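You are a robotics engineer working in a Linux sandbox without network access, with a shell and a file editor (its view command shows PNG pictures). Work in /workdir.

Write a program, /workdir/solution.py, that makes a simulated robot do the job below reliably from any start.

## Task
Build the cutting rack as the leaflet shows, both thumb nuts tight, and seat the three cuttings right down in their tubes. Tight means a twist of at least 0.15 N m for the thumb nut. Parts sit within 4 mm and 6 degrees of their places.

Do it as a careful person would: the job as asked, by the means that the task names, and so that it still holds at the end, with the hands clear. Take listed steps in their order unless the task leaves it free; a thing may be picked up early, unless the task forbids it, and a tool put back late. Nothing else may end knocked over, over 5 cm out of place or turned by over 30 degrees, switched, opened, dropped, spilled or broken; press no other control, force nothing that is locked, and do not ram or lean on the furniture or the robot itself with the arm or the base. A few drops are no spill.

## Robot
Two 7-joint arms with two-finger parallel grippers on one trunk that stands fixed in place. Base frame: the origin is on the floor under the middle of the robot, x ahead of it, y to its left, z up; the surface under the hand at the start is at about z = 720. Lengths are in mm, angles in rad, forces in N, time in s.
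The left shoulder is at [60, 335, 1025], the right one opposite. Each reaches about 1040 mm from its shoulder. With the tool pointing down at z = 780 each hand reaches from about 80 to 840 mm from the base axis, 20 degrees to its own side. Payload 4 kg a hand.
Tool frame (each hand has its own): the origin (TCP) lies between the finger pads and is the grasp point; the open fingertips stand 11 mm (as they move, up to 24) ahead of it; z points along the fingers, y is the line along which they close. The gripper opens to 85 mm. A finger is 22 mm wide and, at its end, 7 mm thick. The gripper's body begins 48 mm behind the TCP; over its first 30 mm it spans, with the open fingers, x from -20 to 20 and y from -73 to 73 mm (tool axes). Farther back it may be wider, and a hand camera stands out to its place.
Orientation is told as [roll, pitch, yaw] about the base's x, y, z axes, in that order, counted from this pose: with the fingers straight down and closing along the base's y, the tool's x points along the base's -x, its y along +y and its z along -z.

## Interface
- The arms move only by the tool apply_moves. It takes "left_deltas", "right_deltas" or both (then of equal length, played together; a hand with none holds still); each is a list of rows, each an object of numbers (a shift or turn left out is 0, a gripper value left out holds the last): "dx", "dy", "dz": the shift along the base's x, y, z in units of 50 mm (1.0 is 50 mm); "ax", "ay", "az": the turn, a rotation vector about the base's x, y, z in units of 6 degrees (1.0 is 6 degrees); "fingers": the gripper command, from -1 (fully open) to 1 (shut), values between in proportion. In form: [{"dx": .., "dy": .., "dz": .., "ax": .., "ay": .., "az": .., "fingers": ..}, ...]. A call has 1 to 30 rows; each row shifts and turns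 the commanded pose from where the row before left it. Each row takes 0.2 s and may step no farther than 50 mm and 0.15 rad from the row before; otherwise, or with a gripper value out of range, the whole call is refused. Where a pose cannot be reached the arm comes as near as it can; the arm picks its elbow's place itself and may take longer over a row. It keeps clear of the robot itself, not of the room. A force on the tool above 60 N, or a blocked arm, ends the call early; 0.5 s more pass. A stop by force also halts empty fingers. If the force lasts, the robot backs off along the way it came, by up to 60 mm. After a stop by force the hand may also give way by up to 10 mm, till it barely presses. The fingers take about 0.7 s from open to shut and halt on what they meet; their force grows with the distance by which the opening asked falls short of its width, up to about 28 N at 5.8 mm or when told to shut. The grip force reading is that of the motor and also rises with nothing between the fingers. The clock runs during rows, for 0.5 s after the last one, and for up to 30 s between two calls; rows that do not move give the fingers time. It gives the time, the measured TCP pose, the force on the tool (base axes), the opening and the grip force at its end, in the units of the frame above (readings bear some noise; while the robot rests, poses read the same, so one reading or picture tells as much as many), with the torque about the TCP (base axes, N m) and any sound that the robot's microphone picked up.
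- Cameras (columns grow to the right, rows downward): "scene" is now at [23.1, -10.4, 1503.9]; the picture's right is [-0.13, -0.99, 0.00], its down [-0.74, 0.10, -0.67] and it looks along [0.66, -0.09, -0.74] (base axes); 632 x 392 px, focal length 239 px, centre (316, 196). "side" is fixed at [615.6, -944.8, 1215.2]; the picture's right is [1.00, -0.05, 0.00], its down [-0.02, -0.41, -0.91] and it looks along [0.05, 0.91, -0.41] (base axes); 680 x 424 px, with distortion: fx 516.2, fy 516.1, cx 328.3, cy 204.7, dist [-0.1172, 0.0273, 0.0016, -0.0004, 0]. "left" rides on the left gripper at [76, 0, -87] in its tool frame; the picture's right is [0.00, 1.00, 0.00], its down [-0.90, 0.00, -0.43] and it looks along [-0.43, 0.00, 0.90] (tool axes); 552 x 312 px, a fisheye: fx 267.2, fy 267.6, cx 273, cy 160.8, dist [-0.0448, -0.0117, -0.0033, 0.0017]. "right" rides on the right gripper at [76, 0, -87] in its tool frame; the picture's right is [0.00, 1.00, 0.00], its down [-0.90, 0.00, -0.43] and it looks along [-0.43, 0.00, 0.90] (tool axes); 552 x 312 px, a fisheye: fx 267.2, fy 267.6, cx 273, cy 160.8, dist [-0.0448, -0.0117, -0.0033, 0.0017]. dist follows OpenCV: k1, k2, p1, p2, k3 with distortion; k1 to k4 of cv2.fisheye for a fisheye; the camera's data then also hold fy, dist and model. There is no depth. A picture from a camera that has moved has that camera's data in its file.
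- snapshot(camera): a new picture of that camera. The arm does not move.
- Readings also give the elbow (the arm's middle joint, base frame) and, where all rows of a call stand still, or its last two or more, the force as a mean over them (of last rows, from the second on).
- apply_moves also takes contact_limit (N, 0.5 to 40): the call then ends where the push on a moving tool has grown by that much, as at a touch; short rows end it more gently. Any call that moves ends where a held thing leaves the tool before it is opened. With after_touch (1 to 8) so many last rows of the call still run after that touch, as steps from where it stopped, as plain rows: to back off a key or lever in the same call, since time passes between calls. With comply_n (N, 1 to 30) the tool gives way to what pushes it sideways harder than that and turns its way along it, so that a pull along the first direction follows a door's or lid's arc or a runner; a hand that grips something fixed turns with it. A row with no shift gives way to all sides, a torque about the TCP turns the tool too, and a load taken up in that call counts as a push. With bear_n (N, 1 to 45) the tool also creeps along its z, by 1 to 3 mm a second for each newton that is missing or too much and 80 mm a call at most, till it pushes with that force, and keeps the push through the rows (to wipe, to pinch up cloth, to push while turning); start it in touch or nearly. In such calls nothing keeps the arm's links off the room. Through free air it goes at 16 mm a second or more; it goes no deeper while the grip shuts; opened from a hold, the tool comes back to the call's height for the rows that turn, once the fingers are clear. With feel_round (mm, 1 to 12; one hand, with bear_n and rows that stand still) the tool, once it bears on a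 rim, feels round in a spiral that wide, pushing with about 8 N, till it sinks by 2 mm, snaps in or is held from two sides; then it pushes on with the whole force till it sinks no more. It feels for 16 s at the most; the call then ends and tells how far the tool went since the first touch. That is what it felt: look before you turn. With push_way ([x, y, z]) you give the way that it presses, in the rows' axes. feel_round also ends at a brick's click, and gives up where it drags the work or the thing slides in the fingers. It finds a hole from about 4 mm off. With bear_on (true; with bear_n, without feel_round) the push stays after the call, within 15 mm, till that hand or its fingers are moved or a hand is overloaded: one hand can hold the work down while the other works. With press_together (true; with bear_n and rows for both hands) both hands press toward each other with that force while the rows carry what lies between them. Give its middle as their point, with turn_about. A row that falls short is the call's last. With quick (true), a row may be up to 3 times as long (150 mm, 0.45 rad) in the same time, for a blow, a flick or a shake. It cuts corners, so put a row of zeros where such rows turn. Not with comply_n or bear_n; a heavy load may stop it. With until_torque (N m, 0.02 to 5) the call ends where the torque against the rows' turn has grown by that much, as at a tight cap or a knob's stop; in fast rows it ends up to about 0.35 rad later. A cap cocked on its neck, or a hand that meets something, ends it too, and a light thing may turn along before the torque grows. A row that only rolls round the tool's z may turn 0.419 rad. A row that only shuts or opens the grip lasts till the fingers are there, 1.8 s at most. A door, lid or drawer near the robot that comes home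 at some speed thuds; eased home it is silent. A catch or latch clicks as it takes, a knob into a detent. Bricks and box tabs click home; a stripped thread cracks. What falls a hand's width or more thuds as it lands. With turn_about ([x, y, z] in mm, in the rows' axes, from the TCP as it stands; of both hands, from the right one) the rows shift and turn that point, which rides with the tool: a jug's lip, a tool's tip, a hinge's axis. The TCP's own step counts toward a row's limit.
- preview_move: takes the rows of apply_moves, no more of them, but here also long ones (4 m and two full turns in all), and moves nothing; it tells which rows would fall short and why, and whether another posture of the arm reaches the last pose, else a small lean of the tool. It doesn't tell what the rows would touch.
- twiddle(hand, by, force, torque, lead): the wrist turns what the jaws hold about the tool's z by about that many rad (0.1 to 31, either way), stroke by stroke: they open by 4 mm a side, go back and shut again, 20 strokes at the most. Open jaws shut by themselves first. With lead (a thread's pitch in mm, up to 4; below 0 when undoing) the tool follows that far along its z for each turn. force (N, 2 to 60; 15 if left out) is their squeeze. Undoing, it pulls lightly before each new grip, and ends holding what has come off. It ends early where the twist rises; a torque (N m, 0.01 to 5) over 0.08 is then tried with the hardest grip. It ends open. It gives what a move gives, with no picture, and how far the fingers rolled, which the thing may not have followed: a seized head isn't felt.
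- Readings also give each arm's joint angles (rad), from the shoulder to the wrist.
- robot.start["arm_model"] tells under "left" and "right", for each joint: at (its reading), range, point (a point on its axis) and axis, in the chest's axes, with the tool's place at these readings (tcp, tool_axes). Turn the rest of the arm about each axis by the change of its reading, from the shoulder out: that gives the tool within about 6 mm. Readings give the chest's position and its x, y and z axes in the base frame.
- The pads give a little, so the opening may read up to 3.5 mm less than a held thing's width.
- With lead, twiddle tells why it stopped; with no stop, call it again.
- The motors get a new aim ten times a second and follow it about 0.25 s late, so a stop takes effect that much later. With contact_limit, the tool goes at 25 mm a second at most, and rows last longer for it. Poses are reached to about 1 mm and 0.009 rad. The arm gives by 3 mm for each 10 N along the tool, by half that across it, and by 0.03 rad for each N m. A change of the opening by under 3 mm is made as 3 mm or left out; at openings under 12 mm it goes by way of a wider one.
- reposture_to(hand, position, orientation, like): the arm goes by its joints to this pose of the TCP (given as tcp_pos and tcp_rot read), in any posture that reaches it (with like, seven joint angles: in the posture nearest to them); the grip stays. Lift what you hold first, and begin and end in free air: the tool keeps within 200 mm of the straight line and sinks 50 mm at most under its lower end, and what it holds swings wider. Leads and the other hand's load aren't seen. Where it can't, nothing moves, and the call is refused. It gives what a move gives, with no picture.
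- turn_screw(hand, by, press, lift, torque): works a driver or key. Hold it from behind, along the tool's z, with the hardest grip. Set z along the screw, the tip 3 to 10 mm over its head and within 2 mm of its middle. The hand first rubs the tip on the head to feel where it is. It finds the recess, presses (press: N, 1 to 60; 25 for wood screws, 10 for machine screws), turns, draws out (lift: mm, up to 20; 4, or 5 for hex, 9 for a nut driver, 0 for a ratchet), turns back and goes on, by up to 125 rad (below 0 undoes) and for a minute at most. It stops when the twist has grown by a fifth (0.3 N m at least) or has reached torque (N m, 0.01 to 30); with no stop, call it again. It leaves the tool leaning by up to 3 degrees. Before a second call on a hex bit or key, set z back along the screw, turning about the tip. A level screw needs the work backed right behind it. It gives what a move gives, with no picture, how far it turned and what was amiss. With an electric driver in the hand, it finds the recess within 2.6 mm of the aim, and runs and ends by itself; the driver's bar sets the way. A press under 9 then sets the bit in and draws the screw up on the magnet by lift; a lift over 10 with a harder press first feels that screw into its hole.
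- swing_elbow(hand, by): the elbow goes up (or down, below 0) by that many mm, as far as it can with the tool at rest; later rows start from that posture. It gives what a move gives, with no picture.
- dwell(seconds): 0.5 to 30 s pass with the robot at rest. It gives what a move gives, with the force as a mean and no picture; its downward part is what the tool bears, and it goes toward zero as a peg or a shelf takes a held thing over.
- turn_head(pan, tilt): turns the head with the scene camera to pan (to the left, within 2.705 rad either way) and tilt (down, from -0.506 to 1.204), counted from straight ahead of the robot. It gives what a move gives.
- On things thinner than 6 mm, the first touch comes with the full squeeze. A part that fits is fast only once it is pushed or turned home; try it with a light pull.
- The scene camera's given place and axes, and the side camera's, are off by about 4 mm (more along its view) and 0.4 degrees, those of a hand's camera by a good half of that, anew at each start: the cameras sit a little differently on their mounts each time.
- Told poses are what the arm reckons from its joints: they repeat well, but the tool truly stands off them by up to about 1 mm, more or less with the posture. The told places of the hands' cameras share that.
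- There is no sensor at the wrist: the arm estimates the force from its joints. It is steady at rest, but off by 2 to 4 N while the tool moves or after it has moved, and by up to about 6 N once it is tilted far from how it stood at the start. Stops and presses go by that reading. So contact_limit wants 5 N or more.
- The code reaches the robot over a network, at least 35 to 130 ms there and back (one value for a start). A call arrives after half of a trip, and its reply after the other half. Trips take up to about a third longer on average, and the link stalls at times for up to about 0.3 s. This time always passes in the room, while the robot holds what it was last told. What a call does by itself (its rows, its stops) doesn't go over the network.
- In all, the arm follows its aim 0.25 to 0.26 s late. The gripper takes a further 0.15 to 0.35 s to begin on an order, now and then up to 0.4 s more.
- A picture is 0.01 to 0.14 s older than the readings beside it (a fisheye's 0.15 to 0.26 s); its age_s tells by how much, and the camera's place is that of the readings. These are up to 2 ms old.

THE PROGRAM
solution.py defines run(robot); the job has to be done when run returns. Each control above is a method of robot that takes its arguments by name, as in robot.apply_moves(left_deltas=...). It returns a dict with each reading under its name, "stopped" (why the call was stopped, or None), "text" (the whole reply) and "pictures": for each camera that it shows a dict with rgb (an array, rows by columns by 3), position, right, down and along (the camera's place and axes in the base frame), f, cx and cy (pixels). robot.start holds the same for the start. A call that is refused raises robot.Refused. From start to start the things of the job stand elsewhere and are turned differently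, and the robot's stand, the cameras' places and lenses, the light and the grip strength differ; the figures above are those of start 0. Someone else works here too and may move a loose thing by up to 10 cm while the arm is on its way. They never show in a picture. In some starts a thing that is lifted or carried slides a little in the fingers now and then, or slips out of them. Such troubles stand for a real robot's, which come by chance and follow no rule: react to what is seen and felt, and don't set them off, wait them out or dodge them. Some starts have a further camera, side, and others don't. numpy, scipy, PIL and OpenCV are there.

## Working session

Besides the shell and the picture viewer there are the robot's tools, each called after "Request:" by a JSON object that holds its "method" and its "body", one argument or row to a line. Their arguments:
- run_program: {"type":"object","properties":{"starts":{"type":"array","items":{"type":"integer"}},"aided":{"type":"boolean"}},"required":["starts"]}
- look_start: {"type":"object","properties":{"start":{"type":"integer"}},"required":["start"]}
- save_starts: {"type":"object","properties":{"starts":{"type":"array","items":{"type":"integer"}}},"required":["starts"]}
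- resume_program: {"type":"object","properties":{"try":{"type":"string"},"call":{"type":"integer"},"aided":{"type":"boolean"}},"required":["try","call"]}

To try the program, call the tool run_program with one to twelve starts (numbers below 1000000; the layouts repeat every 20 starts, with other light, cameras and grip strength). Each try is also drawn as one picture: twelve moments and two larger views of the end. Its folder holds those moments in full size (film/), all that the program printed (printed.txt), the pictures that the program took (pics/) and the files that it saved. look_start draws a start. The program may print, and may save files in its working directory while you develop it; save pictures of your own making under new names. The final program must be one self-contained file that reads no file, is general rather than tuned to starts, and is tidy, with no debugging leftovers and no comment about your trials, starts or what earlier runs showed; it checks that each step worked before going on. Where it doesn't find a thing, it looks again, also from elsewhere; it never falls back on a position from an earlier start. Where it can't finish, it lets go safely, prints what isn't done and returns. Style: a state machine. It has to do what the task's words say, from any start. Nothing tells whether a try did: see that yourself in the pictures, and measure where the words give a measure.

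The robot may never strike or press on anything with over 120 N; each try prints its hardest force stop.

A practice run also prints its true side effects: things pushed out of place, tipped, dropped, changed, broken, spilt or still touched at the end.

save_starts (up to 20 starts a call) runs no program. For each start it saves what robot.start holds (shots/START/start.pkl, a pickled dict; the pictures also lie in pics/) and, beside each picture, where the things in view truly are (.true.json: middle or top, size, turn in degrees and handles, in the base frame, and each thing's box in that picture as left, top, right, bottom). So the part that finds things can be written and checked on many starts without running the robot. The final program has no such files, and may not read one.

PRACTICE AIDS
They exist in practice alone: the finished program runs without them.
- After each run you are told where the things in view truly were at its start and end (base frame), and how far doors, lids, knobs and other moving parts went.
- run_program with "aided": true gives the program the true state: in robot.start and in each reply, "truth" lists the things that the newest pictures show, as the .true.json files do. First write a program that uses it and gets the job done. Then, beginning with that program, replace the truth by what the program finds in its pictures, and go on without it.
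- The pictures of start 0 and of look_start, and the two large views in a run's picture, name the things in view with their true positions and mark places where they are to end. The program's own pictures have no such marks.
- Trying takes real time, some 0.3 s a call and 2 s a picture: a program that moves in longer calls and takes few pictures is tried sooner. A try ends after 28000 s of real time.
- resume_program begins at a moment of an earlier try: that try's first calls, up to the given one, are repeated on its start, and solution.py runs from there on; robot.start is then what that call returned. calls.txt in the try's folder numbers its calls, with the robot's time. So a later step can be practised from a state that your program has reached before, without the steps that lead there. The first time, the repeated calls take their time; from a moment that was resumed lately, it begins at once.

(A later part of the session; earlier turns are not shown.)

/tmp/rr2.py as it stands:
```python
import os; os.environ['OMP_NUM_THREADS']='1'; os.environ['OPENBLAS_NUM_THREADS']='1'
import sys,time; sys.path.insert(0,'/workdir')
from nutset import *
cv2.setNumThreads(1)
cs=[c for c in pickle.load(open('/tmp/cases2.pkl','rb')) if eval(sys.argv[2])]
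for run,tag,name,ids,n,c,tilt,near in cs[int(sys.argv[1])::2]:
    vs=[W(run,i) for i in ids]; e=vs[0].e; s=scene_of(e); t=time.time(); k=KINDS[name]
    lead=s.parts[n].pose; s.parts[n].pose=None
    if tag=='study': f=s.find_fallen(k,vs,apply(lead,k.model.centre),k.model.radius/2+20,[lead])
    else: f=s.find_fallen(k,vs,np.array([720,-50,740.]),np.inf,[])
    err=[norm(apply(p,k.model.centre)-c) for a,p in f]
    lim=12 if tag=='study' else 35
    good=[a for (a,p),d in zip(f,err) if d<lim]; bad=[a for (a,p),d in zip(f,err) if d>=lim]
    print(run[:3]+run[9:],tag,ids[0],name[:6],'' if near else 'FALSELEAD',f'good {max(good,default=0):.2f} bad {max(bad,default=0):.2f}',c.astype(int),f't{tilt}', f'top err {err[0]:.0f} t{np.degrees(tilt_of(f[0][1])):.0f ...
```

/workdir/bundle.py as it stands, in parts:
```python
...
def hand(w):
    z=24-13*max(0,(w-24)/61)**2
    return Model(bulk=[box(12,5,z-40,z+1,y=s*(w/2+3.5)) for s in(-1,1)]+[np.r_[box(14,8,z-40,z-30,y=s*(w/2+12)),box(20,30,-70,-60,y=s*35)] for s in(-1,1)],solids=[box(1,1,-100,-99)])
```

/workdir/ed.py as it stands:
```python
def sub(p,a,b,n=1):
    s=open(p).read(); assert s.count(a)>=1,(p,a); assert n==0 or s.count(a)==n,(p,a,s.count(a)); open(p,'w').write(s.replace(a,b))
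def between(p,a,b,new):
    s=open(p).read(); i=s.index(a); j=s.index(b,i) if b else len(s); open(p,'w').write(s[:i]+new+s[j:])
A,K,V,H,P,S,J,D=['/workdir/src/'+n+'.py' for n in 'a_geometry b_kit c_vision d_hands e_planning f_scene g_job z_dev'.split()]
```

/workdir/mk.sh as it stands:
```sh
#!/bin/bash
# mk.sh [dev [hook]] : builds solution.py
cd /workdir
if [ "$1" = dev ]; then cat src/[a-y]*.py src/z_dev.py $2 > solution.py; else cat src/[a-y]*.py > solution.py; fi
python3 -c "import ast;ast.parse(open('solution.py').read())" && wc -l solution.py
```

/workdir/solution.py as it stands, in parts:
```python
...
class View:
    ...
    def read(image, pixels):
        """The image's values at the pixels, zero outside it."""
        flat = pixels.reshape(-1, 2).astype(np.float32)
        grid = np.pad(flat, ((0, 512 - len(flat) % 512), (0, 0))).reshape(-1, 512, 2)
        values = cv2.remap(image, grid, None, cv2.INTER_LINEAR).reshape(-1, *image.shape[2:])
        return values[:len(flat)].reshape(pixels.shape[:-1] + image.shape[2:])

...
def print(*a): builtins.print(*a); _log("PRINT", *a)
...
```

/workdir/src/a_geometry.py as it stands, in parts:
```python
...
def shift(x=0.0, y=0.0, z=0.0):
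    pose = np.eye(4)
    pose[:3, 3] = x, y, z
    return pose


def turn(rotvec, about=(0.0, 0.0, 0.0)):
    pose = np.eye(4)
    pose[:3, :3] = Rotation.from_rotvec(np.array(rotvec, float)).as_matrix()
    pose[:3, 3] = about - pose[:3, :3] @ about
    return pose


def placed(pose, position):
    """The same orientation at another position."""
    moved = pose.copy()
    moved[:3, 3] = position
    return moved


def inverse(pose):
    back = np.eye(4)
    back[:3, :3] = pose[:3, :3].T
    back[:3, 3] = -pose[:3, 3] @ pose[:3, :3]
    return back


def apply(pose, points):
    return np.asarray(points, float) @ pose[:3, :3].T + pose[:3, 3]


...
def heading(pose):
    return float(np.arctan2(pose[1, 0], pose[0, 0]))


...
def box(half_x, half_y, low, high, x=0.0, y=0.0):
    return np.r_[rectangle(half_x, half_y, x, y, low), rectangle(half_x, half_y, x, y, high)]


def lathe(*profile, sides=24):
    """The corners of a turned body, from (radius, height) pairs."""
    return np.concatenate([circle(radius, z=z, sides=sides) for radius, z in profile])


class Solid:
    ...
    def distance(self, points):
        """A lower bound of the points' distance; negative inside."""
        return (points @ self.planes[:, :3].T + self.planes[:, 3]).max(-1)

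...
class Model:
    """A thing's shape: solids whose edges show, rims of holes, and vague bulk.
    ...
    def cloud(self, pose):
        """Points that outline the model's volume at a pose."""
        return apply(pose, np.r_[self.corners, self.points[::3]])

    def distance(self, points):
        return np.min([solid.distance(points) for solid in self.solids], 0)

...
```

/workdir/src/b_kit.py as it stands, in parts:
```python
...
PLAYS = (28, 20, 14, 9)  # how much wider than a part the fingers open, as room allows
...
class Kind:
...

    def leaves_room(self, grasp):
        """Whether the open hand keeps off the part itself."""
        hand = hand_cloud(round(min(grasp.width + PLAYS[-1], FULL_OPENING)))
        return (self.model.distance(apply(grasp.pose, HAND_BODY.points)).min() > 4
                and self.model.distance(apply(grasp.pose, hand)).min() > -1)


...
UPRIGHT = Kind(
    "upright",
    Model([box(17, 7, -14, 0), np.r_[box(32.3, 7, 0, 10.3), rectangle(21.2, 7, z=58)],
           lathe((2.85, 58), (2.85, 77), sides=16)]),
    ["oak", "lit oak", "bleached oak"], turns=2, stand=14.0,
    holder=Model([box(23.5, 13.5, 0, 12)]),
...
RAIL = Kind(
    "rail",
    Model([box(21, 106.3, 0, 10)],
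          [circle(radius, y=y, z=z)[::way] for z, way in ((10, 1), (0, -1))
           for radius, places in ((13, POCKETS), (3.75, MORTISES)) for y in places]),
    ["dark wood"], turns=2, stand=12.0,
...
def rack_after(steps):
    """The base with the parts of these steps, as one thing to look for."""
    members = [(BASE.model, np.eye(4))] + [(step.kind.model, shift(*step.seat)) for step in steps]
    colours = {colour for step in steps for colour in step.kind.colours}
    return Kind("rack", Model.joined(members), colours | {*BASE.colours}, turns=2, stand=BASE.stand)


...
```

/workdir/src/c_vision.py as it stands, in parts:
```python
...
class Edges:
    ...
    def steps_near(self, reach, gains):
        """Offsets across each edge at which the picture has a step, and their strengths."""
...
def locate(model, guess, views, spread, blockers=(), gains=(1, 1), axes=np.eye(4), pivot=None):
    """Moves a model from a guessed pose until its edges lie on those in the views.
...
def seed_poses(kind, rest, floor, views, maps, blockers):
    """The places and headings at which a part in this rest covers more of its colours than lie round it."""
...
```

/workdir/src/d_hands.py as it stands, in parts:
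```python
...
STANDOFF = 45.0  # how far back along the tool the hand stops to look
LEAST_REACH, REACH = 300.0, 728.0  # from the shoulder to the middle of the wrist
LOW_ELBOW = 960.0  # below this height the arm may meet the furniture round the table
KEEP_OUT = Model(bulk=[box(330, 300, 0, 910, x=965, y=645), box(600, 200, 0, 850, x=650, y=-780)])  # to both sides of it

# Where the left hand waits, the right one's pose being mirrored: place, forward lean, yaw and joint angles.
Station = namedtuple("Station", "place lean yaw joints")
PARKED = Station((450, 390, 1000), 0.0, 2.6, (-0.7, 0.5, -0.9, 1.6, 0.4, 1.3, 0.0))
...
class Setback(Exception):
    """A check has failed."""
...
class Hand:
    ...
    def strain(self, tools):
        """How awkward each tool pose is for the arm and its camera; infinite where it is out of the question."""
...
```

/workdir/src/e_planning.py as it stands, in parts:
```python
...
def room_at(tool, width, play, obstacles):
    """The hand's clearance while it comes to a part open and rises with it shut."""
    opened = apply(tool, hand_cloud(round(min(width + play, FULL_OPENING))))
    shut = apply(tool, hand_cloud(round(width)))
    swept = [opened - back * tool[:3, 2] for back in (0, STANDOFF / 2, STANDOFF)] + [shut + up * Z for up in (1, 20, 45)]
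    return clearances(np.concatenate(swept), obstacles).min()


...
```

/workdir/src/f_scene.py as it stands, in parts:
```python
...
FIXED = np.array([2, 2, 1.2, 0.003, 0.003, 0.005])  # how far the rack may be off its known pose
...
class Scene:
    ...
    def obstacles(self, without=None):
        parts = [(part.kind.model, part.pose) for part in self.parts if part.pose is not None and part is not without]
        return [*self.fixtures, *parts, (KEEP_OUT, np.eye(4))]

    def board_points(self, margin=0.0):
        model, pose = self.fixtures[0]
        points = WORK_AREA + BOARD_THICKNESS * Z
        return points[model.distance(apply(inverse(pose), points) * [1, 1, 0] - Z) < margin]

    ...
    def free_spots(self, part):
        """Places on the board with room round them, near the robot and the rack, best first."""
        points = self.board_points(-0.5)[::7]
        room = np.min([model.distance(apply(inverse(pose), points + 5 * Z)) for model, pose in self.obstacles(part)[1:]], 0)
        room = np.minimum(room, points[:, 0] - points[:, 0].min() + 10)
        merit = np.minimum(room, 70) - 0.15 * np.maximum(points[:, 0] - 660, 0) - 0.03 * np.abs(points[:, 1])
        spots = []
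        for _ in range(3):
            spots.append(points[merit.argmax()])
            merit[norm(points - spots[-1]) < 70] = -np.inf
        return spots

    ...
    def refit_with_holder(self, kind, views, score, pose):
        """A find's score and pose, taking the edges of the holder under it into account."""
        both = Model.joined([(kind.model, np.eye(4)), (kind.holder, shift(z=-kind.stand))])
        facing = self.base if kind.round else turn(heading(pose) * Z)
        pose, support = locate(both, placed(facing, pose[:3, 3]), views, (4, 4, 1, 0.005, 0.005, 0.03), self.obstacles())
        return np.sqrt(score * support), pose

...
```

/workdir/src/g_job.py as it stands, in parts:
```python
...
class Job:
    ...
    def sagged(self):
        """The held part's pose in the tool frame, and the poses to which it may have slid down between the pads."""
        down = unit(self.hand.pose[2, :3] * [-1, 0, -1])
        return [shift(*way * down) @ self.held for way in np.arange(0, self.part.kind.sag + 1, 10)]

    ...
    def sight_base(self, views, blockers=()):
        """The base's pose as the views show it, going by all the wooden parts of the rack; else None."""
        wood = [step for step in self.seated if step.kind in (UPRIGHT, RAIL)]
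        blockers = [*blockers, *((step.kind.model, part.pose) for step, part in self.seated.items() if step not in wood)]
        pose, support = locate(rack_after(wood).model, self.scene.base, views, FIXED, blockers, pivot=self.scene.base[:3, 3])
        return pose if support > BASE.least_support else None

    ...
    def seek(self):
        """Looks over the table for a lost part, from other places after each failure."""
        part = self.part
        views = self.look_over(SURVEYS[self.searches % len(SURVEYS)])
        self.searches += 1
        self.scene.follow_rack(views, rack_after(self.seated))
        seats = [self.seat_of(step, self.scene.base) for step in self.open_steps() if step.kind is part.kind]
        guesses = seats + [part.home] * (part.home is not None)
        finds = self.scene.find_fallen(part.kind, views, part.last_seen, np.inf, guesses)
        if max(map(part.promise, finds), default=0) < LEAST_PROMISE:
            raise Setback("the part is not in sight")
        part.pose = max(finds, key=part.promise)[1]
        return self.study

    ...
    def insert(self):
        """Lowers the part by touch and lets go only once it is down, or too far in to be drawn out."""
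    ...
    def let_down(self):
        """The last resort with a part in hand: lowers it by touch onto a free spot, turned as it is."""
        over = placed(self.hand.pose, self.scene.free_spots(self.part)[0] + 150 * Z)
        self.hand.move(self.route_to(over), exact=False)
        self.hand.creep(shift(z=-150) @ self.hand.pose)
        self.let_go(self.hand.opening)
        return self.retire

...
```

```bash
cd /workdir; cat src/c_vision.py; cat hook_drop.py
```

```text
# -------------------------------------------------------------------- vision

WORK_AREA = lattice((270, 570, 0), (3, 3, 1)) + [750, -50, TABLE_HEIGHT]
NOISE = np.random.default_rng(0).standard_normal((2000, 6))


def colour_mix(gains):
    """From red, green and blue to brightness and two colour differences."""
    mix = np.array([[0.3, 1.5, 0.5], [0.5, -1.5, 0.5], [0.2, 0.0, -1.0]])
    return (mix * [gains[0], gains[1], 1.0]).astype(np.float32)


def edge_strength(contrast):
    return contrast ** 2 / (contrast ** 2 + 0.1 ** 2)


def camera_pose(picture):
    pose = shift(*picture["position"])
    pose[:3, :3] = Rotation.from_matrix(np.c_[picture["right"], picture["down"], picture["along"]]).as_matrix()
    return pose


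class View:
    """A hand camera's picture, with the camera's pose and what stands in its way."""

    def __init__(self, picture, pose, blockers=()):
        self.rgb = np.asarray(picture["rgb"])
        self.pose, self.eye = pose, pose[:3, 3]
        self.focal = np.array([picture["f"], picture["fy"]])
        self.centre = np.array([picture["cx"], picture["cy"]])
        self.bulge = [*picture["dist"][::-1], 1.0]
        self.blockers = list(blockers)
        self.light = cv2.GaussianBlur((self.rgb.astype(np.float32) / 255) ** 2.2 + 0.008, (0, 0), 0.6)
        rows, columns = np.nonzero(cv2.blur(self.rgb.max(2), (5, 5)) > 25)
        lit = np.zeros(self.rgb.shape[:2], np.uint8)
        cv2.fillConvexPoly(lit, cv2.convexHull(np.c_[columns, rows].astype(np.int32)), 1)
        self.usable = ndimage.binary_erosion(lit, iterations=5).astype(np.float32)
        self.edge_maps, self.colours = {}, {}

    def project(self, points):
        local = (points - self.eye) @ self.pose[:3, :3]
        off_axis = np.maximum(np.hypot(local[..., 0], local[..., 1]), 1e-9)
        angle = np.arctan2(off_axis, local[..., 2])
        bent = angle * np.polyval(self.bulge, np.minimum(angle, 1.3) ** 2)
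        return self.centre + self.focal * local[..., :2] * (bent / off_axis)[..., None]

    def jacobian(self, points):
        """Pixels per mm along the base's axes, as points x 2 x 3."""
        steps = self.project(points[:, None] + 0.1 * np.eye(3)) - self.project(points)[:, None]
        return steps.transpose(0, 2, 1) / 0.1

    @staticmethod
    def read(image, pixels):
        """The image's values at the pixels, zero outside it."""
        flat = pixels.reshape(-1, 2).astype(np.float32)
        grid = np.pad(flat, ((0, 512 - len(flat) % 512), (0, 0))).reshape(-1, 512, 2)
        values = cv2.remap(image, grid, None, cv2.INTER_LINEAR).reshape(-1, *image.shape[2:])
        return values[:len(flat)].reshape(pixels.shape[:-1] + image.shape[2:])

    def sees(self, points, blockers=()):
        seen = self.read(self.usable, self.project(points)) > 0.99
        for model, pose in [*self.blockers, *blockers]:
            if seen.any():
                back = inverse(pose)
                seen[seen] = ~model.hides(apply(back, self.eye), apply(back, points[seen]), -0.5)
        return seen

    def edge_map(self, gains):
        """Per pixel, (a, b, c): an edge with normal angle t scores (a + b cos 2t + c sin 2t) squared."""
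        if gains not in self.edge_maps:
            channels = np.log(cv2.GaussianBlur(self.light, (0, 0), 0.7)) @ colour_mix(gains)
            down, right = np.gradient(channels, axis=(0, 1))
            xx, xy, yy = (right * right).sum(2), (right * down).sum(2), (down * down).sum(2)
            energy = xx + yy + 1e-9
            scale = np.sqrt(edge_strength(np.sqrt(energy))) * self.usable / (2 * energy)
            self.edge_maps[gains] = np.dstack([energy, xx - yy, 2 * xy]) * scale[..., None]
        return self.edge_maps[gains]

    def classify(self, board, blockers=()):
        """Works out how likely each pixel shows each colour.

        Points on the pale board are the reference: its hue is taken where it is not overexposed.
        """
        log = np.log(self.light)
        samples = self.read(log, self.project(board[self.sees(board + Z, blockers)]))
        if len(samples) < 30:
            samples = log.reshape(-1, 3)
        mid_tones = samples[np.argsort(np.abs(samples[:, 0] + 0.5))[:len(samples) // 8]]
        log = log - np.median(mid_tones - mid_tones[:, 2:], 0) - np.percentile(samples[:, 2], 85)
        feature = np.dstack([log[..., 0] - log[..., 1], log[..., 2] - log[..., 1], log[..., 1]])
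        density = {name: np.exp(-0.5 * (((feature - np.float32(mean)) / np.float32(deviation)) ** 2).sum(2))
                   / np.float32(np.prod(deviation)) for name, (mean, deviation) in COLOURS.items()}
        scale = self.usable / (sum(density.values()) + 0.3)
        self.colours = {name: image * scale for name, image in density.items()}


class Edges:
    """The edges of a model at a pose, as they should appear in a view."""

    def __init__(self, model, pose, view, blockers=()):
        index = model.edges_seen_from(apply(inverse(pose), view.eye))
        self.index = index = index[view.sees(apply(pose, model.points[index]), blockers)]
        self.view = view
        self.points = apply(pose, model.points[index])
        self.pixels = view.project(self.points)
        self.jacobian = view.jacobian(self.points)
        along = np.einsum("nij,nj->ni", self.jacobian, model.tangents[index] @ pose[:3, :3].T)
        self.along = unit(along)
        self.across = self.along[:, ::-1] * [1, -1]
        self.weights = np.minimum(norm(along) * model.lengths[index], 5.0)

    def motion(self, basis, pivot):
        """Pixels per shift along and per turn about the basis's axes, as points x 2 x 6."""
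        turning = np.cross((self.points - pivot)[:, None], self.jacobian)
        return np.concatenate([self.jacobian @ basis, turning @ basis], 2)

    def confirmed(self, changes, basis, pivot, gains):
        """For each small change of the pose, the length of the edges that the picture confirms."""
        some = slice(None, None, 1 + len(self.points) // 120)
        moved = np.tensordot(changes, self.motion(basis, pivot)[some], (1, 2))
        nx, ny = self.across[some].T
        values = self.view.read(self.view.edge_map(gains), self.pixels[some] + moved)
        response = values[..., 0] + values[..., 1] * (nx * nx - ny * ny) + values[..., 2] * 2 * nx * ny
        return response ** 2 @ self.weights[some] * some.step

    def steps_near(self, reach, gains):
        """Offsets across each edge at which the picture has a step, and their strengths."""
        offsets = np.arange(-reach - 1, reach + 1.01, 0.5)
        lines = self.pixels[:, None] + offsets[:, None] * self.across[:, None]
        profile = 1e-4 + sum(View.read(self.view.light, lines + side * self.along[:, None]) for side in (-1.2, 0, 1.2))
        profile /= profile.mean(1, keepdims=True)
        slope = norm((profile[:, 2:] - profile[:, :-2]) @ colour_mix(gains))
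        before, here, after = slope[:, :-2], slope[:, 1:-1], slope[:, 2:]
        peak = (here > before) & (here >= after)
        between = 0.25 * (before - after) / np.minimum(before - 2 * here + after, -1e-9)
        strength = edge_strength(here / profile[:, 2:-2].mean(2))
        return offsets[2:-2] + np.where(peak, between, 0), np.where(peak, strength, 0)


def locate(model, guess, views, spread, blockers=(), gains=(1, 1), axes=np.eye(4), pivot=None):
    """Moves a model from a guessed pose until its edges lie on those in the views.

    spread holds the standard deviations of the guess: shifts along the given
    axes, then turns about them through the pivot. Returns the pose and its
    support, the share of the model's visible edges that were found there.
    """
    pivot = apply(guess, model.centre) if pivot is None else pivot
    basis, spread = axes[:3, :3], np.array(spread, float)

    def changed(change):
        return shift(*basis @ change[:3]) @ turn(basis @ change[3:], pivot) @ guess

    sights = [Edges(model, guess, view, blockers) for view in views]
    length = sum(edges.weights.sum() for edges in sights)
    if length < 15:
        return guess, 0.0
    trials = NOISE * spread * 1.3
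    for narrowing in (0.3, 0.1, 0):
        score = sum(edges.confirmed(trials, basis, pivot, gains) for edges in sights) / length
        best = trials[np.argsort(0.008 * ((trials / spread) ** 2).sum(1) - score)[:20]]
        trials = np.repeat(best, 30, 0) + NOISE[:600] * spread * narrowing
    change, prior = best[0], np.diag(1 / spread ** 2)
    for blur in (1.6, 1.0, 0.7):
        sights = [Edges(model, changed(change), view, blockers) for view in views]
        rows = np.concatenate([np.einsum("ni,nij->nj", edges.across, edges.motion(basis, pivot + basis @ change[:3]))
                               for edges in sights])
        offsets, strengths = map(np.concatenate, zip(*(edges.steps_near(np.ceil(2.5 * blur), gains) for edges in sights)))
        weights = np.concatenate([edges.weights for edges in sights])
        step = np.zeros(6)
        for _ in range(8):
            match = strengths * np.exp(-0.5 * ((offsets - (rows @ step)[:, None]) / blur) ** 2)
            total = match.sum(1)
            aim = (match * offsets).sum(1) / np.maximum(total, 1e-9)
            trust = weights / 6 * total / (total + 0.3) / blur ** 2
            step = np.linalg.solve(rows.T @ (rows * trust[:, None]) + prior, rows.T @ (trust * aim) - prior @ change)
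        change = change + step
    found = (strengths * np.exp(-0.5 * (offsets - (rows @ step)[:, None]) ** 2)).max(1)
    return changed(change), float(weights @ found / max(weights.sum(), 40))


def true_mount(picture, told_mount, opening):
    """Where a hand's camera really sits in the tool frame, going by the pads in its picture."""
    view, pads = View(picture, told_mount), pad_marks(opening)
    starts = [shift(*step) for step in lattice((4, 4, 0), (4, 4, 1)) @ told_mount[:3, :3].T]
    fits = [locate(pads, start, [view], [3] * 3 + [0.0035] * 3, pivot=view.eye) for start in starts]
    pose, support = max(fits, key=lambda fit: fit[1])
    return inverse(pose) @ told_mount, support


def colour_share(kind, poses, views, maps, blockers):
    """For each pose, the share of the part's visible body that has its colours."""
    points = apply_each(poses, kind.inside)
    total, count = 0.0, 0.0
    for view, image in zip(views, maps):
        seen = view.sees(points.reshape(-1, 3), blockers).reshape(points.shape[:2])
        total = total + (view.read(image, view.project(points)) * seen).sum(1)
        count = count + seen.sum(1)
    return total / np.maximum(count, 0.6 * len(kind.inside))


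def unclaimed_colours(kind, view, known):
    """Per pixel, how likely it shows a part of this kind, not a known one or the base of the same wood."""
    image = sum(view.colours[name] for name in kind.colours)
    for model, pose in known:
        if model is kind.model or model is BASE.model and kind.colours == BASE.colours:
            corners = apply(pose, model.corners)[:, None] + 4 * np.r_[np.eye(3), -np.eye(3)]
            outline = cv2.convexHull(view.project(corners).reshape(-1, 2).astype(np.int32))
            image = image * cv2.fillConvexPoly(np.ones_like(image), outline, 0.4 * (model is BASE.model))
    return image


def terrain(obstacles, level=np.inf):
    """A map of the heights, one pixel per mm, of the table and of all that reaches down to a level."""
    heights = np.full((1600, 1200), TABLE_HEIGHT, np.float32)
    bodies = [apply(pose, solid.corners) for model, pose in obstacles for solid in model.solids]
    for corners in sorted(bodies, key=lambda corners: corners[:, 2].max()):
        if corners[:, 2].min() < level:
            outline = cv2.convexHull(np.round(corners[:, :2] + [0, 800]).astype(np.int32))
            cv2.fillConvexPoly(heights, outline, corners[:, 2].max())
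    return heights


def height_above(heights, points):
    """How far the lowest of some points is above a map of heights."""
    return (points[..., 2] - View.read(heights, points[..., :2] + [0, 800])).min(-1)


def settle(kind, guess, views, maps, blockers):
    """Leans and shifts a guessed pose until the part rests low on what is under it and lies on its colours."""
    centre = kind.model.centre
    heights = ndimage.minimum_filter(terrain(blockers, apply(guess, centre)[2] + 15), 3)
    spread = np.r_[5, 5, 5, np.minimum(12 * kind.swings, 0.25)]
    trials = NOISE[:400] * spread
    for narrowing in (0.5, 0.3, 0.2, 0.1, 0):
        changes = np.tile(np.eye(4), (len(trials), 1, 1))
        changes[:, :3, :3], changes[:, :3, 3] = Rotation.from_rotvec(trials[:, 3:]).as_matrix(), trials[:, :3]
        poses = guess @ shift(*centre) @ changes @ shift(*-centre)
        poses[:, 2, 3] -= height_above(heights, apply_each(poses, kind.skin))
        score = (colour_share(kind, poses, views, maps, blockers) - 0.01 * (poses[:, 2] @ [*centre, 1])
                 - 0.002 * ((trials / spread) ** 2).sum(1))
        best = np.argsort(-score)[:10]
        trials = np.repeat(trials[best], 15, 0) + NOISE[:150] * spread * narrowing
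    return poses[best[0]]


def seed_poses(kind, rest, floor, views, maps, blockers):
    """The places and headings at which a part in this rest covers more of its colours than lie round it."""
    centre = apply(rest, kind.model.centre)
    places = floor + centre[2] * Z
    colours = [view.read(cv2.GaussianBlur(image, (0, 0), 2), view.project(places)) for view, image in zip(views, maps)]
    places = places[np.max(colours, 0) > 0.25]
    if not len(places):
        return
    sights = [view.sees(places, blockers) for view in views]
    sizes = [int(4 * kind.model.radius * view.focal[0] / norm(places - view.eye).min()) for view in views]
    contrasts = [image - 0.7 * cv2.blur(image, (size, size)) for image, size in zip(maps, sizes)]
    upright = abs(rest[2, 2]) > 0.99
    turns = 1 if upright and kind.round else int(np.clip(kind.model.radius / 2, 12, 36)) * (1 if upright else 2)
    for angle in np.arange(turns) * (np.pi if upright else 2 * np.pi) / turns - np.pi / 2:
        pose = turn(angle * Z) @ shift(*-centre) @ rest
        points = places[:, None] + apply(pose, kind.inside[:24])
        share = sum(view.read(image, view.project(points)).mean(1) * seen
                    for view, image, seen in zip(views, contrasts, sights)) / (np.sum(sights, 0) + 0.3)
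        for _ in range(max(6, 40 // turns)):
            best = share.argmax()
            yield share[best], shift(*places[best]) @ pose
            share[norm(places - places[best]) < 10] = 0


def search(kind, views, rests, floor, blockers=(), guesses=(), leaning=False):
    """The likeliest poses of a part over any of the floor's points, as (score, pose), best first.

    rests are poses on a floor at height zero; a leaning part may be well off them.
    """
    maps = [unclaimed_colours(kind, view, blockers) for view in views]
    seeds = [(1.0, -1, guess) for guess in guesses]
    seeds += [(share, k, pose) for k, rest in enumerate(rests) for share, pose in seed_poses(kind, rest, floor, views, maps, blockers)]
    tried, fits = [], []
    for share, k, seed in sorted(seeds, key=lambda seed: -seed[0]):
        centre = apply(seed, kind.model.centre)
        alike = sum(k == other and norm(centre - place) < max(kind.model.radius / 2, 25) for other, place in tried)
        if share < 0.1 or alike >= (4 if leaning else 7) or len(tried) >= 30:
            continue
        tried.append((k, centre))
        starts = [(seed, (4, 4, 1, 0.02, 0.02, 0.07), np.eye(4))]
        if leaning:
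            leaned = settle(kind, seed, views, maps, blockers)
            starts.append((leaned, np.r_[2, 2, 2, 2 * kind.swings], leaned))
        for start, spread, axes in starts:
            pose, support = locate(kind.model, start, views, spread, blockers, kind.gains, axes)
            fits.append((support * np.sqrt(colour_share(kind, pose[None], views, maps, blockers)[0]), pose))
    distinct = []
    for score, pose in sorted(fits, key=lambda fit: -fit[0]):
        if all(kind.model.distance(apply(inverse(other) @ pose, kind.inside)).min() > 0 for _, other in distinct):
            distinct.append((score, pose))
    return distinct


def mouth_gleam(pose, view, blockers):
    """How clearly a view shows the pale ring of a tube's mouth where a pose has it."""
    rings = apply(pose, MOUTH + lattice((1.5, 1.5, 4), (1.5, 1.5, 0.8))[:, None])
    pixels = view.project(rings)
    across = unit(np.roll(pixels, 1, 1) - np.roll(pixels, -1, 1))[..., ::-1] * [1, -1]
    across *= max(2.0, 2.0 * view.focal[0] / norm(view.eye - rings.mean((0, 1))))
    seen = view.sees(apply(pose, MOUTH), blockers)
    inner, ring, outer = (view.read(np.log(view.light[..., 2]), pixels + side * across)[:, seen] for side in (-1, 0, 1))
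    return max(0, np.clip(ring - np.maximum(inner, outer), -0.15, 0.3).sum(1).max() / max(seen.sum(), 20))


def shows_collar(colour, pose, views):
    """Whether some view shows a collar's colour where a cutting's pose has it."""
    points, hue = apply(pose, COLLAR), np.array(COLOURS[colour][0][:2])
    for view in views:
        seen = view.sees(points)
        if seen.any():
            red, green, blue = np.median(np.log(view.read(view.light, view.project(points[seen]))), 0)
            if hue @ (red - green, blue - green) > 0.55 * hue @ hue:
                return True
    return False


def colours_on_leaflet(view):
    """The cuttings' colours from left to right in the leaflet's view from above, or None."""
    log = np.log(view.light)
    paper = (log.min(2) > np.log(0.4) + np.percentile(log.min(2), 99)) & (log[..., 2] - log[..., 0] > -0.7)
    sheets, count = ndimage.label(ndimage.binary_closing(paper, iterations=1))
    if not count:
        return None
    sheet = sheets == 1 + np.bincount(sheets.ravel())[1:].argmax()
    log = log - np.median(log[sheet], 0)
    figures, count = ndimage.label(ndimage.binary_opening(ndimage.binary_fill_holes(sheet) & ~sheet))
    for label in range(1, count + 1):
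        rows, columns = np.nonzero(figures == label)
        if len(rows) < 200:
            continue
        middle, size, angle = cv2.minAreaRect(np.c_[columns, rows].astype(np.float32))
        angle = np.radians(angle + 90 * (size[1] > size[0]))
        if len(rows) < 0.85 * size[0] * size[1] or not 1.9 < max(size) / min(size) < 4:
            continue
        along = np.array([np.cos(angle), np.sin(angle)])
        along *= np.sign(along @ (Y @ view.pose[:3, :2]))
        order = []
        for y in POCKETS:
            spot = norm(np.c_[columns, rows] - middle - along * max(size) * y / 224) < 0.06 * max(size)
            pixels = log[rows[spot], columns[spot]]
            red, green, blue = pixels[pixels.sum(1) >= np.median(pixels.sum(1))].mean(0)
            order.append(min(INKS, key=lambda ink: norm(np.subtract(INKS[ink], (red - green, blue - green)))))
        if set(order) == set(INKS):
            return order
    return None


def dev_hook(job, robot, WHICH=None):
    rng = np.random.default_rng(int(abs(robot.start['left_tcp_pos'][0] * 10) + abs(robot.start['right_tcp_pos'][1] * 1000)))
    dropped = set()
    travel, recover = Job.travel, Job.recover
    def travel2(self, goal, exact=True):
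        if self.held is not None and self.step not in dropped and _S['tag'] == 'align':
            dropped.add(self.step)
            if rng.random() < {"upright": 0.4, "rail": 0.15, "thumb nut": 0.2, "tube": 0.5}.get(self.part.kind.name, 0.6):
                path = route(self.hand, goal, self.part.kind.model.cloud(self.held), self.scene.obstacles(self.part))
                rows = rows_through([self.hand.pose, *path], 40)
                rows = rows[:min(len(rows), rng.integers(4, 15))]
                width = self.hand.opening
                self.hand.call("apply_moves", **{self.hand.name + "_deltas": rows})
                self.hand.set_fingers(min(85, width + (9 if self.part.kind is not UPRIGHT else 40)))
                self.hand.call("dwell", seconds=1)
                if self.part.kind is UPRIGHT: self.hand.call("apply_moves", **{self.hand.name + "_deltas": [{"dz": 0.8}]})
                self.hand.set_fingers(0)
                raise Setback("dropped by the harness")
        return travel(self, goal, exact)
    def fasten(self):
        self.tight.add(self.step)
        return self.choose
    def recover2(self, state, setback):
        nxt = recover(self, state, setback)
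        if self.setbacks[self.step] >= 8 and self.step and self.step.kind not in (UPRIGHT, RAIL) and self.held is None and state != self.retire:
            print("HARNESS SKIPS", self.step.name)
            self.seated.pop(self.step, None)
            self.steps = [s for s in self.steps if s is not self.step and not (self.step.kind is TUBE and s.kind in CUTTINGS.values() and s.seat[1] == self.step.seat[1])]
            if self.part in self.scene.parts:
                self.scene.parts.remove(self.part)
                if self.part.pose is not None: self.scene.fixtures.append((self.part.kind.model, self.part.pose))
            return self.choose
        return nxt
    Job.travel, Job.recover = travel2, recover2
    if rng.random() < 0.7: Job.fasten = fasten
    inspect, once = Job.inspect, []
    def inspect2(self):
        nxt = inspect(self)
        if nxt == self.retire and not once and rng.random() < 0.3:
            once.append(1)
            return self.straighten
        return nxt
    Job.inspect = inspect2
```

```bash
cd /workdir; pkill -f rr2.py; cp -r src old/src_045; ./mk.sh; cat > /tmp/lint.py <<'E'
import ast,re,collections
src=open('/workdir/solution.py').read(); t=ast.parse(src)
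defs=set()
for n in ast.walk(t):
    if isinstance(n,(ast.FunctionDef,ast.ClassDef)): defs.add(n.name)
    if isinstance(n,ast.Name) and isinstance(n.ctx,ast.Store): defs.add(n.id)
    if isinstance(n,ast.Attribute) and isinstance(n.ctx,ast.Store): defs.add(n.attr)
    if isinstance(n,(ast.Import,ast.ImportFrom)):
        for a in n.names: defs.add(a.asname or a.name)
loads=collections.Counter()
for n in ast.walk(t):
    if isinstance(n,ast.Name) and isinstance(n.ctx,ast.Load): loads[n.id]+=1
    if isinstance(n,ast.Attribute) and isinstance(n.ctx,ast.Load): loads[n.attr]+=1
print('unused',sorted(d for d in defs if not loads[d]))
for f in ast.walk(t):
    if isinstance(f,ast.FunctionDef):
        used={n.id for n in ast.walk(f) if isinstance(n,ast.Name) and isinstance(n.ctx,ast.Load)}
        st={n.id for n in ast.walk(f) if isinstance(n,ast.Name) and isinstance(n.ctx,ast.Store)}|{a.arg for a in f.args.args}
        u=st-used-{'_','self'}
        if u: print(f.name,u)
import builtins
alln={n.id for n in ast.walk(t) if isinstance(n,ast.Name) and isinstance(n.ctx,ast.Load)}
args={a.arg for n in ast.walk(t) if isinstance(n,ast.arguments) for a in n.args+n.kwonlyargs+[x for x in (n.vararg,n.kwarg) if x]}
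exc={n.name for n in ast.walk(t) if isinstance(n,ast.ExceptHandler)}
print('undefined',alln-defs-args-exc-set(dir(builtins)))
L=src.split('\n'); print(len(L),'lines; >120:',sum(len(l)>120 for l in L))
for i,l in enumerate(L):
    if len(l)>120: print(i+1,len(l),l.strip()[:150])
E
python3 /tmp/lint.py; grep -n "kind\.name\|\.name\b" solution.py | cut -c1-140
```

```text
1949 solution.py
unused ['_', '__init__']
undefined set()
1950 lines; >120: 14
379 121 self.rests, self.props = ([shift(z=-apply(turn(tilt), model.corners)[:, 2].min()) @ turn(tilt) for tilt in tilts]
479 123 Model([lathe((12.65, 0), (12.65, 13)), lathe((9, 0), (8, -10), sides=16), lathe((1.9, -10), (1.9, -36), sides=12)],
679 122 offsets, strengths = map(np.concatenate, zip(*(edges.steps_near(np.ceil(2.5 * blur), gains) for edges in sights)))
789 135 seeds += [(share, k, pose) for k, rest in enumerate(rests) for share, pose in seed_poses(kind, rest, floor, views, maps, blockers)]
872 121 KEEP_OUT = Model(bulk=[box(330, 300, 0, 910, x=965, y=645), box(600, 200, 0, 850, x=650, y=-780)])  # to both sides of it
949 121 """Plays the rows through some poses; between batches it raises a low elbow, or stops if that goes on sinking."""
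1073 125 cost = (np.abs(stretch - np.clip(stretch, 330, 690)) / 100 + np.maximum(-self.side * position[..., 1] - 200, 0) / 300
1104 121 swept = [opened - back * tool[:3, 2] for back in (0, STANDOFF / 2, STANDOFF)] + [shut + up * Z for up in (1, 20, 45)]
1301 124 room = np.min([model.distance(apply(inverse(pose), points + 5 * Z)) for model, pose in self.obstacles(part)[1:]], 0)
1357 121 pose, support = locate(both, placed(facing, pose[:3, 3]), views, (4, 4, 1, 0.005, 0.005, 0.03), self.obstacles())
1467 124 return np.concatenate([self.part.kind.model.cloud(held) for held in self.sagged()]), self.scene.obstacles(self.part)
1597 121 blockers = [*blockers, *((step.kind.model, part.pose) for step, part in self.seated.items() if step not in wood)]
1598 125 pose, support = locate(rack_after(wood).model, self.scene.base, views, FIXED, blockers, pivot=self.scene.base[:3, 3])
1768 123 if np.isinf(hand.strain(tool)) or room_at(tool, hand.opening, PLAYS[-1], self.scene.obstacles(self.part)) < -1:
374:        self.name, self.model, self.colours, self.turns = name, model, colours, turns
913:        self.robot, self.name = robot, name
923:        self.pose = shift(*reply[self.name + "_tcp_pos"])
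924:        self.pose[:3, :3] = Rotation.from_euler("xyz", reply[self.name + "_tcp_rot"]).as_matrix() @ DOWN[:3, :3]
925:        self.opening = reply[self.name + "_gripper_width"]
926:        self.holding = self.opening > 1.5 and reply[self.name + "_grip_force"] > 12
927:        self.joints = np.array(reply[self.name + "_joint angles"])
928:        self.force = norm(reply[self.name + "_contact_force"])
929:        self.torque = np.array(reply[self.name + "_torque"])
930:        self.elbow_height = reply[self.name + "_elbow"][2]
943:        stopped = self.call("apply_moves", **{self.name + "_deltas": rows}, **options)["stopped"]
953:                self.call("swing_elbow", hand=self.name, by=LOW_ELBOW + 40 - self.elbow_height)
1021:            self.call("reposture_to", hand=self.name, position=pose[:3, 3].tolist(),
1028:        picture = self.robot.snapshot(camera=self.name)["pictures"][self.name]
1056:        return "every row is in reach" in self.robot.preview_move(**{self.name + "_deltas": rows})["text"]
1831:            reply = hand.call("twiddle", hand=hand.name, by=8, force=15, torque=1.6 * TIGHT, lead=THREAD_PITCH)
1843:        print(f"{self.step.name}: stands up to {twist:.2f} N m")
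1918:        print(f"{self.step.name if self.step else state.__name__}: {setback}")
1941:            print("Not done:", ", ".join(step.name for step in self.open_steps()) + ".")
```

```bash
cd /workdir; cat > /tmp/e1.py <<'E'
import sys; sys.path.insert(0,'/workdir')
from ed import *
sub(K,'''        self.rests, self.props = ([shift(z=-apply(turn(tilt), model.corners)[:, 2].min()) @ turn(tilt) for tilt in tilts]
                                  for tilts in (rests, props))
''','''        self.rests, self.props = (list(map(self.on_floor, tilts)) for tilts in (rests, props))
''')
sub(K,'''    def leaves_room(self, grasp):''','''    def on_floor(self, tilt):
        """The pose in which the part, turned by a rotation vector, touches a floor at height zero."""
        return shift(z=-apply(turn(tilt), self.model.corners)[:, 2].min()) @ turn(tilt)

    def leaves_room(self, grasp):''')
sub(K,'''        Model([lathe((12.65, 0), (12.65, 13)), lathe((9, 0), (8, -10), sides=16), lathe((1.9, -10), (1.9, -36), sides=12)],
''','''        Model([lathe((12.65, 0), (12.65, 13)), lathe((9, 0), (8, -10), sides=16),
               lathe((1.9, -10), (1.9, -36), sides=12)],
''')
sub(V,'''        offsets, strengths = map(np.concatenate, zip(*(edges.steps_near(np.ceil(2.5 * blur), gains) for edges in sights)))
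''','''        steps = [edges.steps_near(np.ceil(2.5 * blur), gains) for edges in sights]
        offsets, strengths = map(np.concatenate, zip(*steps))
''')
sub(V,'''    seeds += [(share, k, pose) for k, rest in enumerate(rests) for share, pose in seed_poses(kind, rest, floor, views, maps, blockers)]
''','''    for k, rest in enumerate(rests):
        seeds += [(share, k, pose) for share, pose in seed_poses(kind, rest, floor, views, maps, blockers)]
''')
sub(H,'''LOW_ELBOW = 960.0  # below this height the arm may meet the furniture round the table
KEEP_OUT = Model(bulk=[box(330, 300, 0, 910, x=965, y=645), box(600, 200, 0, 850, x=650, y=-780)])  # to both sides of it
''','''LOW_ELBOW = 960.0  # below this height the arm may meet the furniture

# The furniture to both sides of the work area.
KEEP_OUT = Model(bulk=[box(330, 300, 0, 910, x=965, y=645), box(600, 200, 0, 850, x=650, y=-780)])
''')
sub(H,'''"""Plays the rows through some poses; between batches it raises a low elbow, or stops if that goes on sinking."""''','''"""Plays the rows through some poses; between batches it raises a low elbow, or stops if that sinks on."""''')
sub(H,'''        cost = (np.abs(stretch - np.clip(stretch, 330, 690)) / 100 + np.maximum(-self.side * position[..., 1] - 200, 0) / 300
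                + 3 * np.minimum(ahead, 0) ** 2 + aside ** 2 + 0.05 * twist ** 2 + (1 + sight))
''','''        across = np.maximum(-self.side * position[..., 1] - 200, 0)
        cost = (np.abs(stretch - np.clip(stretch, 330, 690)) / 100 + across / 300
                + 3 * np.minimum(ahead, 0) ** 2 + aside ** 2 + 0.05 * twist ** 2 + (1 + sight))
''')
sub(P,'''    swept = [opened - back * tool[:3, 2] for back in (0, STANDOFF / 2, STANDOFF)] + [shut + up * Z for up in (1, 20, 45)]
''','''    swept = [opened - back * tool[:3, 2] for back in (0, STANDOFF / 2, STANDOFF)]
    swept += [shut + up * Z for up in (1, 20, 45)]
''')
sub(S,'''        points = self.board_points(-0.5)[::7]
        room = np.min([model.distance(apply(inverse(pose), points + 5 * Z)) for model, pose in self.obstacles(part)[1:]], 0)
''','''        points, things = self.board_points(-0.5)[::7], self.obstacles(part)[1:]
        room = np.min([model.distance(apply(inverse(pose), points + 5 * Z)) for model, pose in things], 0)
''')
sub(S,'''        facing = self.base if kind.round else turn(heading(pose) * Z)
        pose, support = locate(both, placed(facing, pose[:3, 3]), views, (4, 4, 1, 0.005, 0.005, 0.03), self.obstacles())
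''','''        level = placed(self.base if kind.round else turn(heading(pose) * Z), pose[:3, 3])
        pose, support = locate(both, level, views, (4, 4, 1, 0.005, 0.005, 0.03), self.obstacles())
''')
sub(J,'''        return np.concatenate([self.part.kind.model.cloud(held) for held in self.sagged()]), self.scene.obstacles(self.part)
''','''        points = np.concatenate([self.part.kind.model.cloud(held) for held in self.sagged()])
        return points, self.scene.obstacles(self.part)
''')
sub(J,'''        wood = [step for step in self.seated if step.kind in (UPRIGHT, RAIL)]
        blockers = [*blockers, *((step.kind.model, part.pose) for step, part in self.seated.items() if step not in wood)]
        pose, support = locate(rack_after(wood).model, self.scene.base, views, FIXED, blockers, pivot=self.scene.base[:3, 3])
''','''        base, wood = self.scene.base, [step for step in self.seated if step.kind in (UPRIGHT, RAIL)]
        others = [(step.kind.model, part.pose) for step, part in self.seated.items() if step not in wood]
        pose, support = locate(rack_after(wood).model, base, views, FIXED, [*blockers, *others], pivot=base[:3, 3])
''')
sub(J,'''            if np.isinf(hand.strain(tool)) or room_at(tool, hand.opening, PLAYS[-1], self.scene.obstacles(self.part)) < -1:
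''','''            room = room_at(tool, hand.opening, PLAYS[-1], self.scene.obstacles(self.part))
            if np.isinf(hand.strain(tool)) or room < -1:
''')
sub(J,'''raise Setback("the part is not in sight")''','''raise Setback(f"no free {part.kind.name} is in sight")''')
sub(J,'''        over = placed(self.hand.pose, self.scene.free_spots(self.part)[0] + 150 * Z)
''','''        farthest_in = max(self.scene.free_spots(self.part), key=lambda spot: spot[0])
        over = placed(self.hand.pose, farthest_in + 150 * Z)
''')
E
python3 /tmp/e1.py && ./mk.sh && python3 /tmp/lint.py && python3 -c "import solution; print(solution.UPRIGHT.rests[1].round(2))"
```

```text
1962 solution.py
unused ['_', '__init__']
undefined set()
1963 lines; >120: 0
[[-0.23  0.    0.97  0.  ]
 [ 0.    1.    0.    0.  ]
 [-0.97  0.   -0.23 33.82]
 [ 0.    0.    0.    1.  ]]
```

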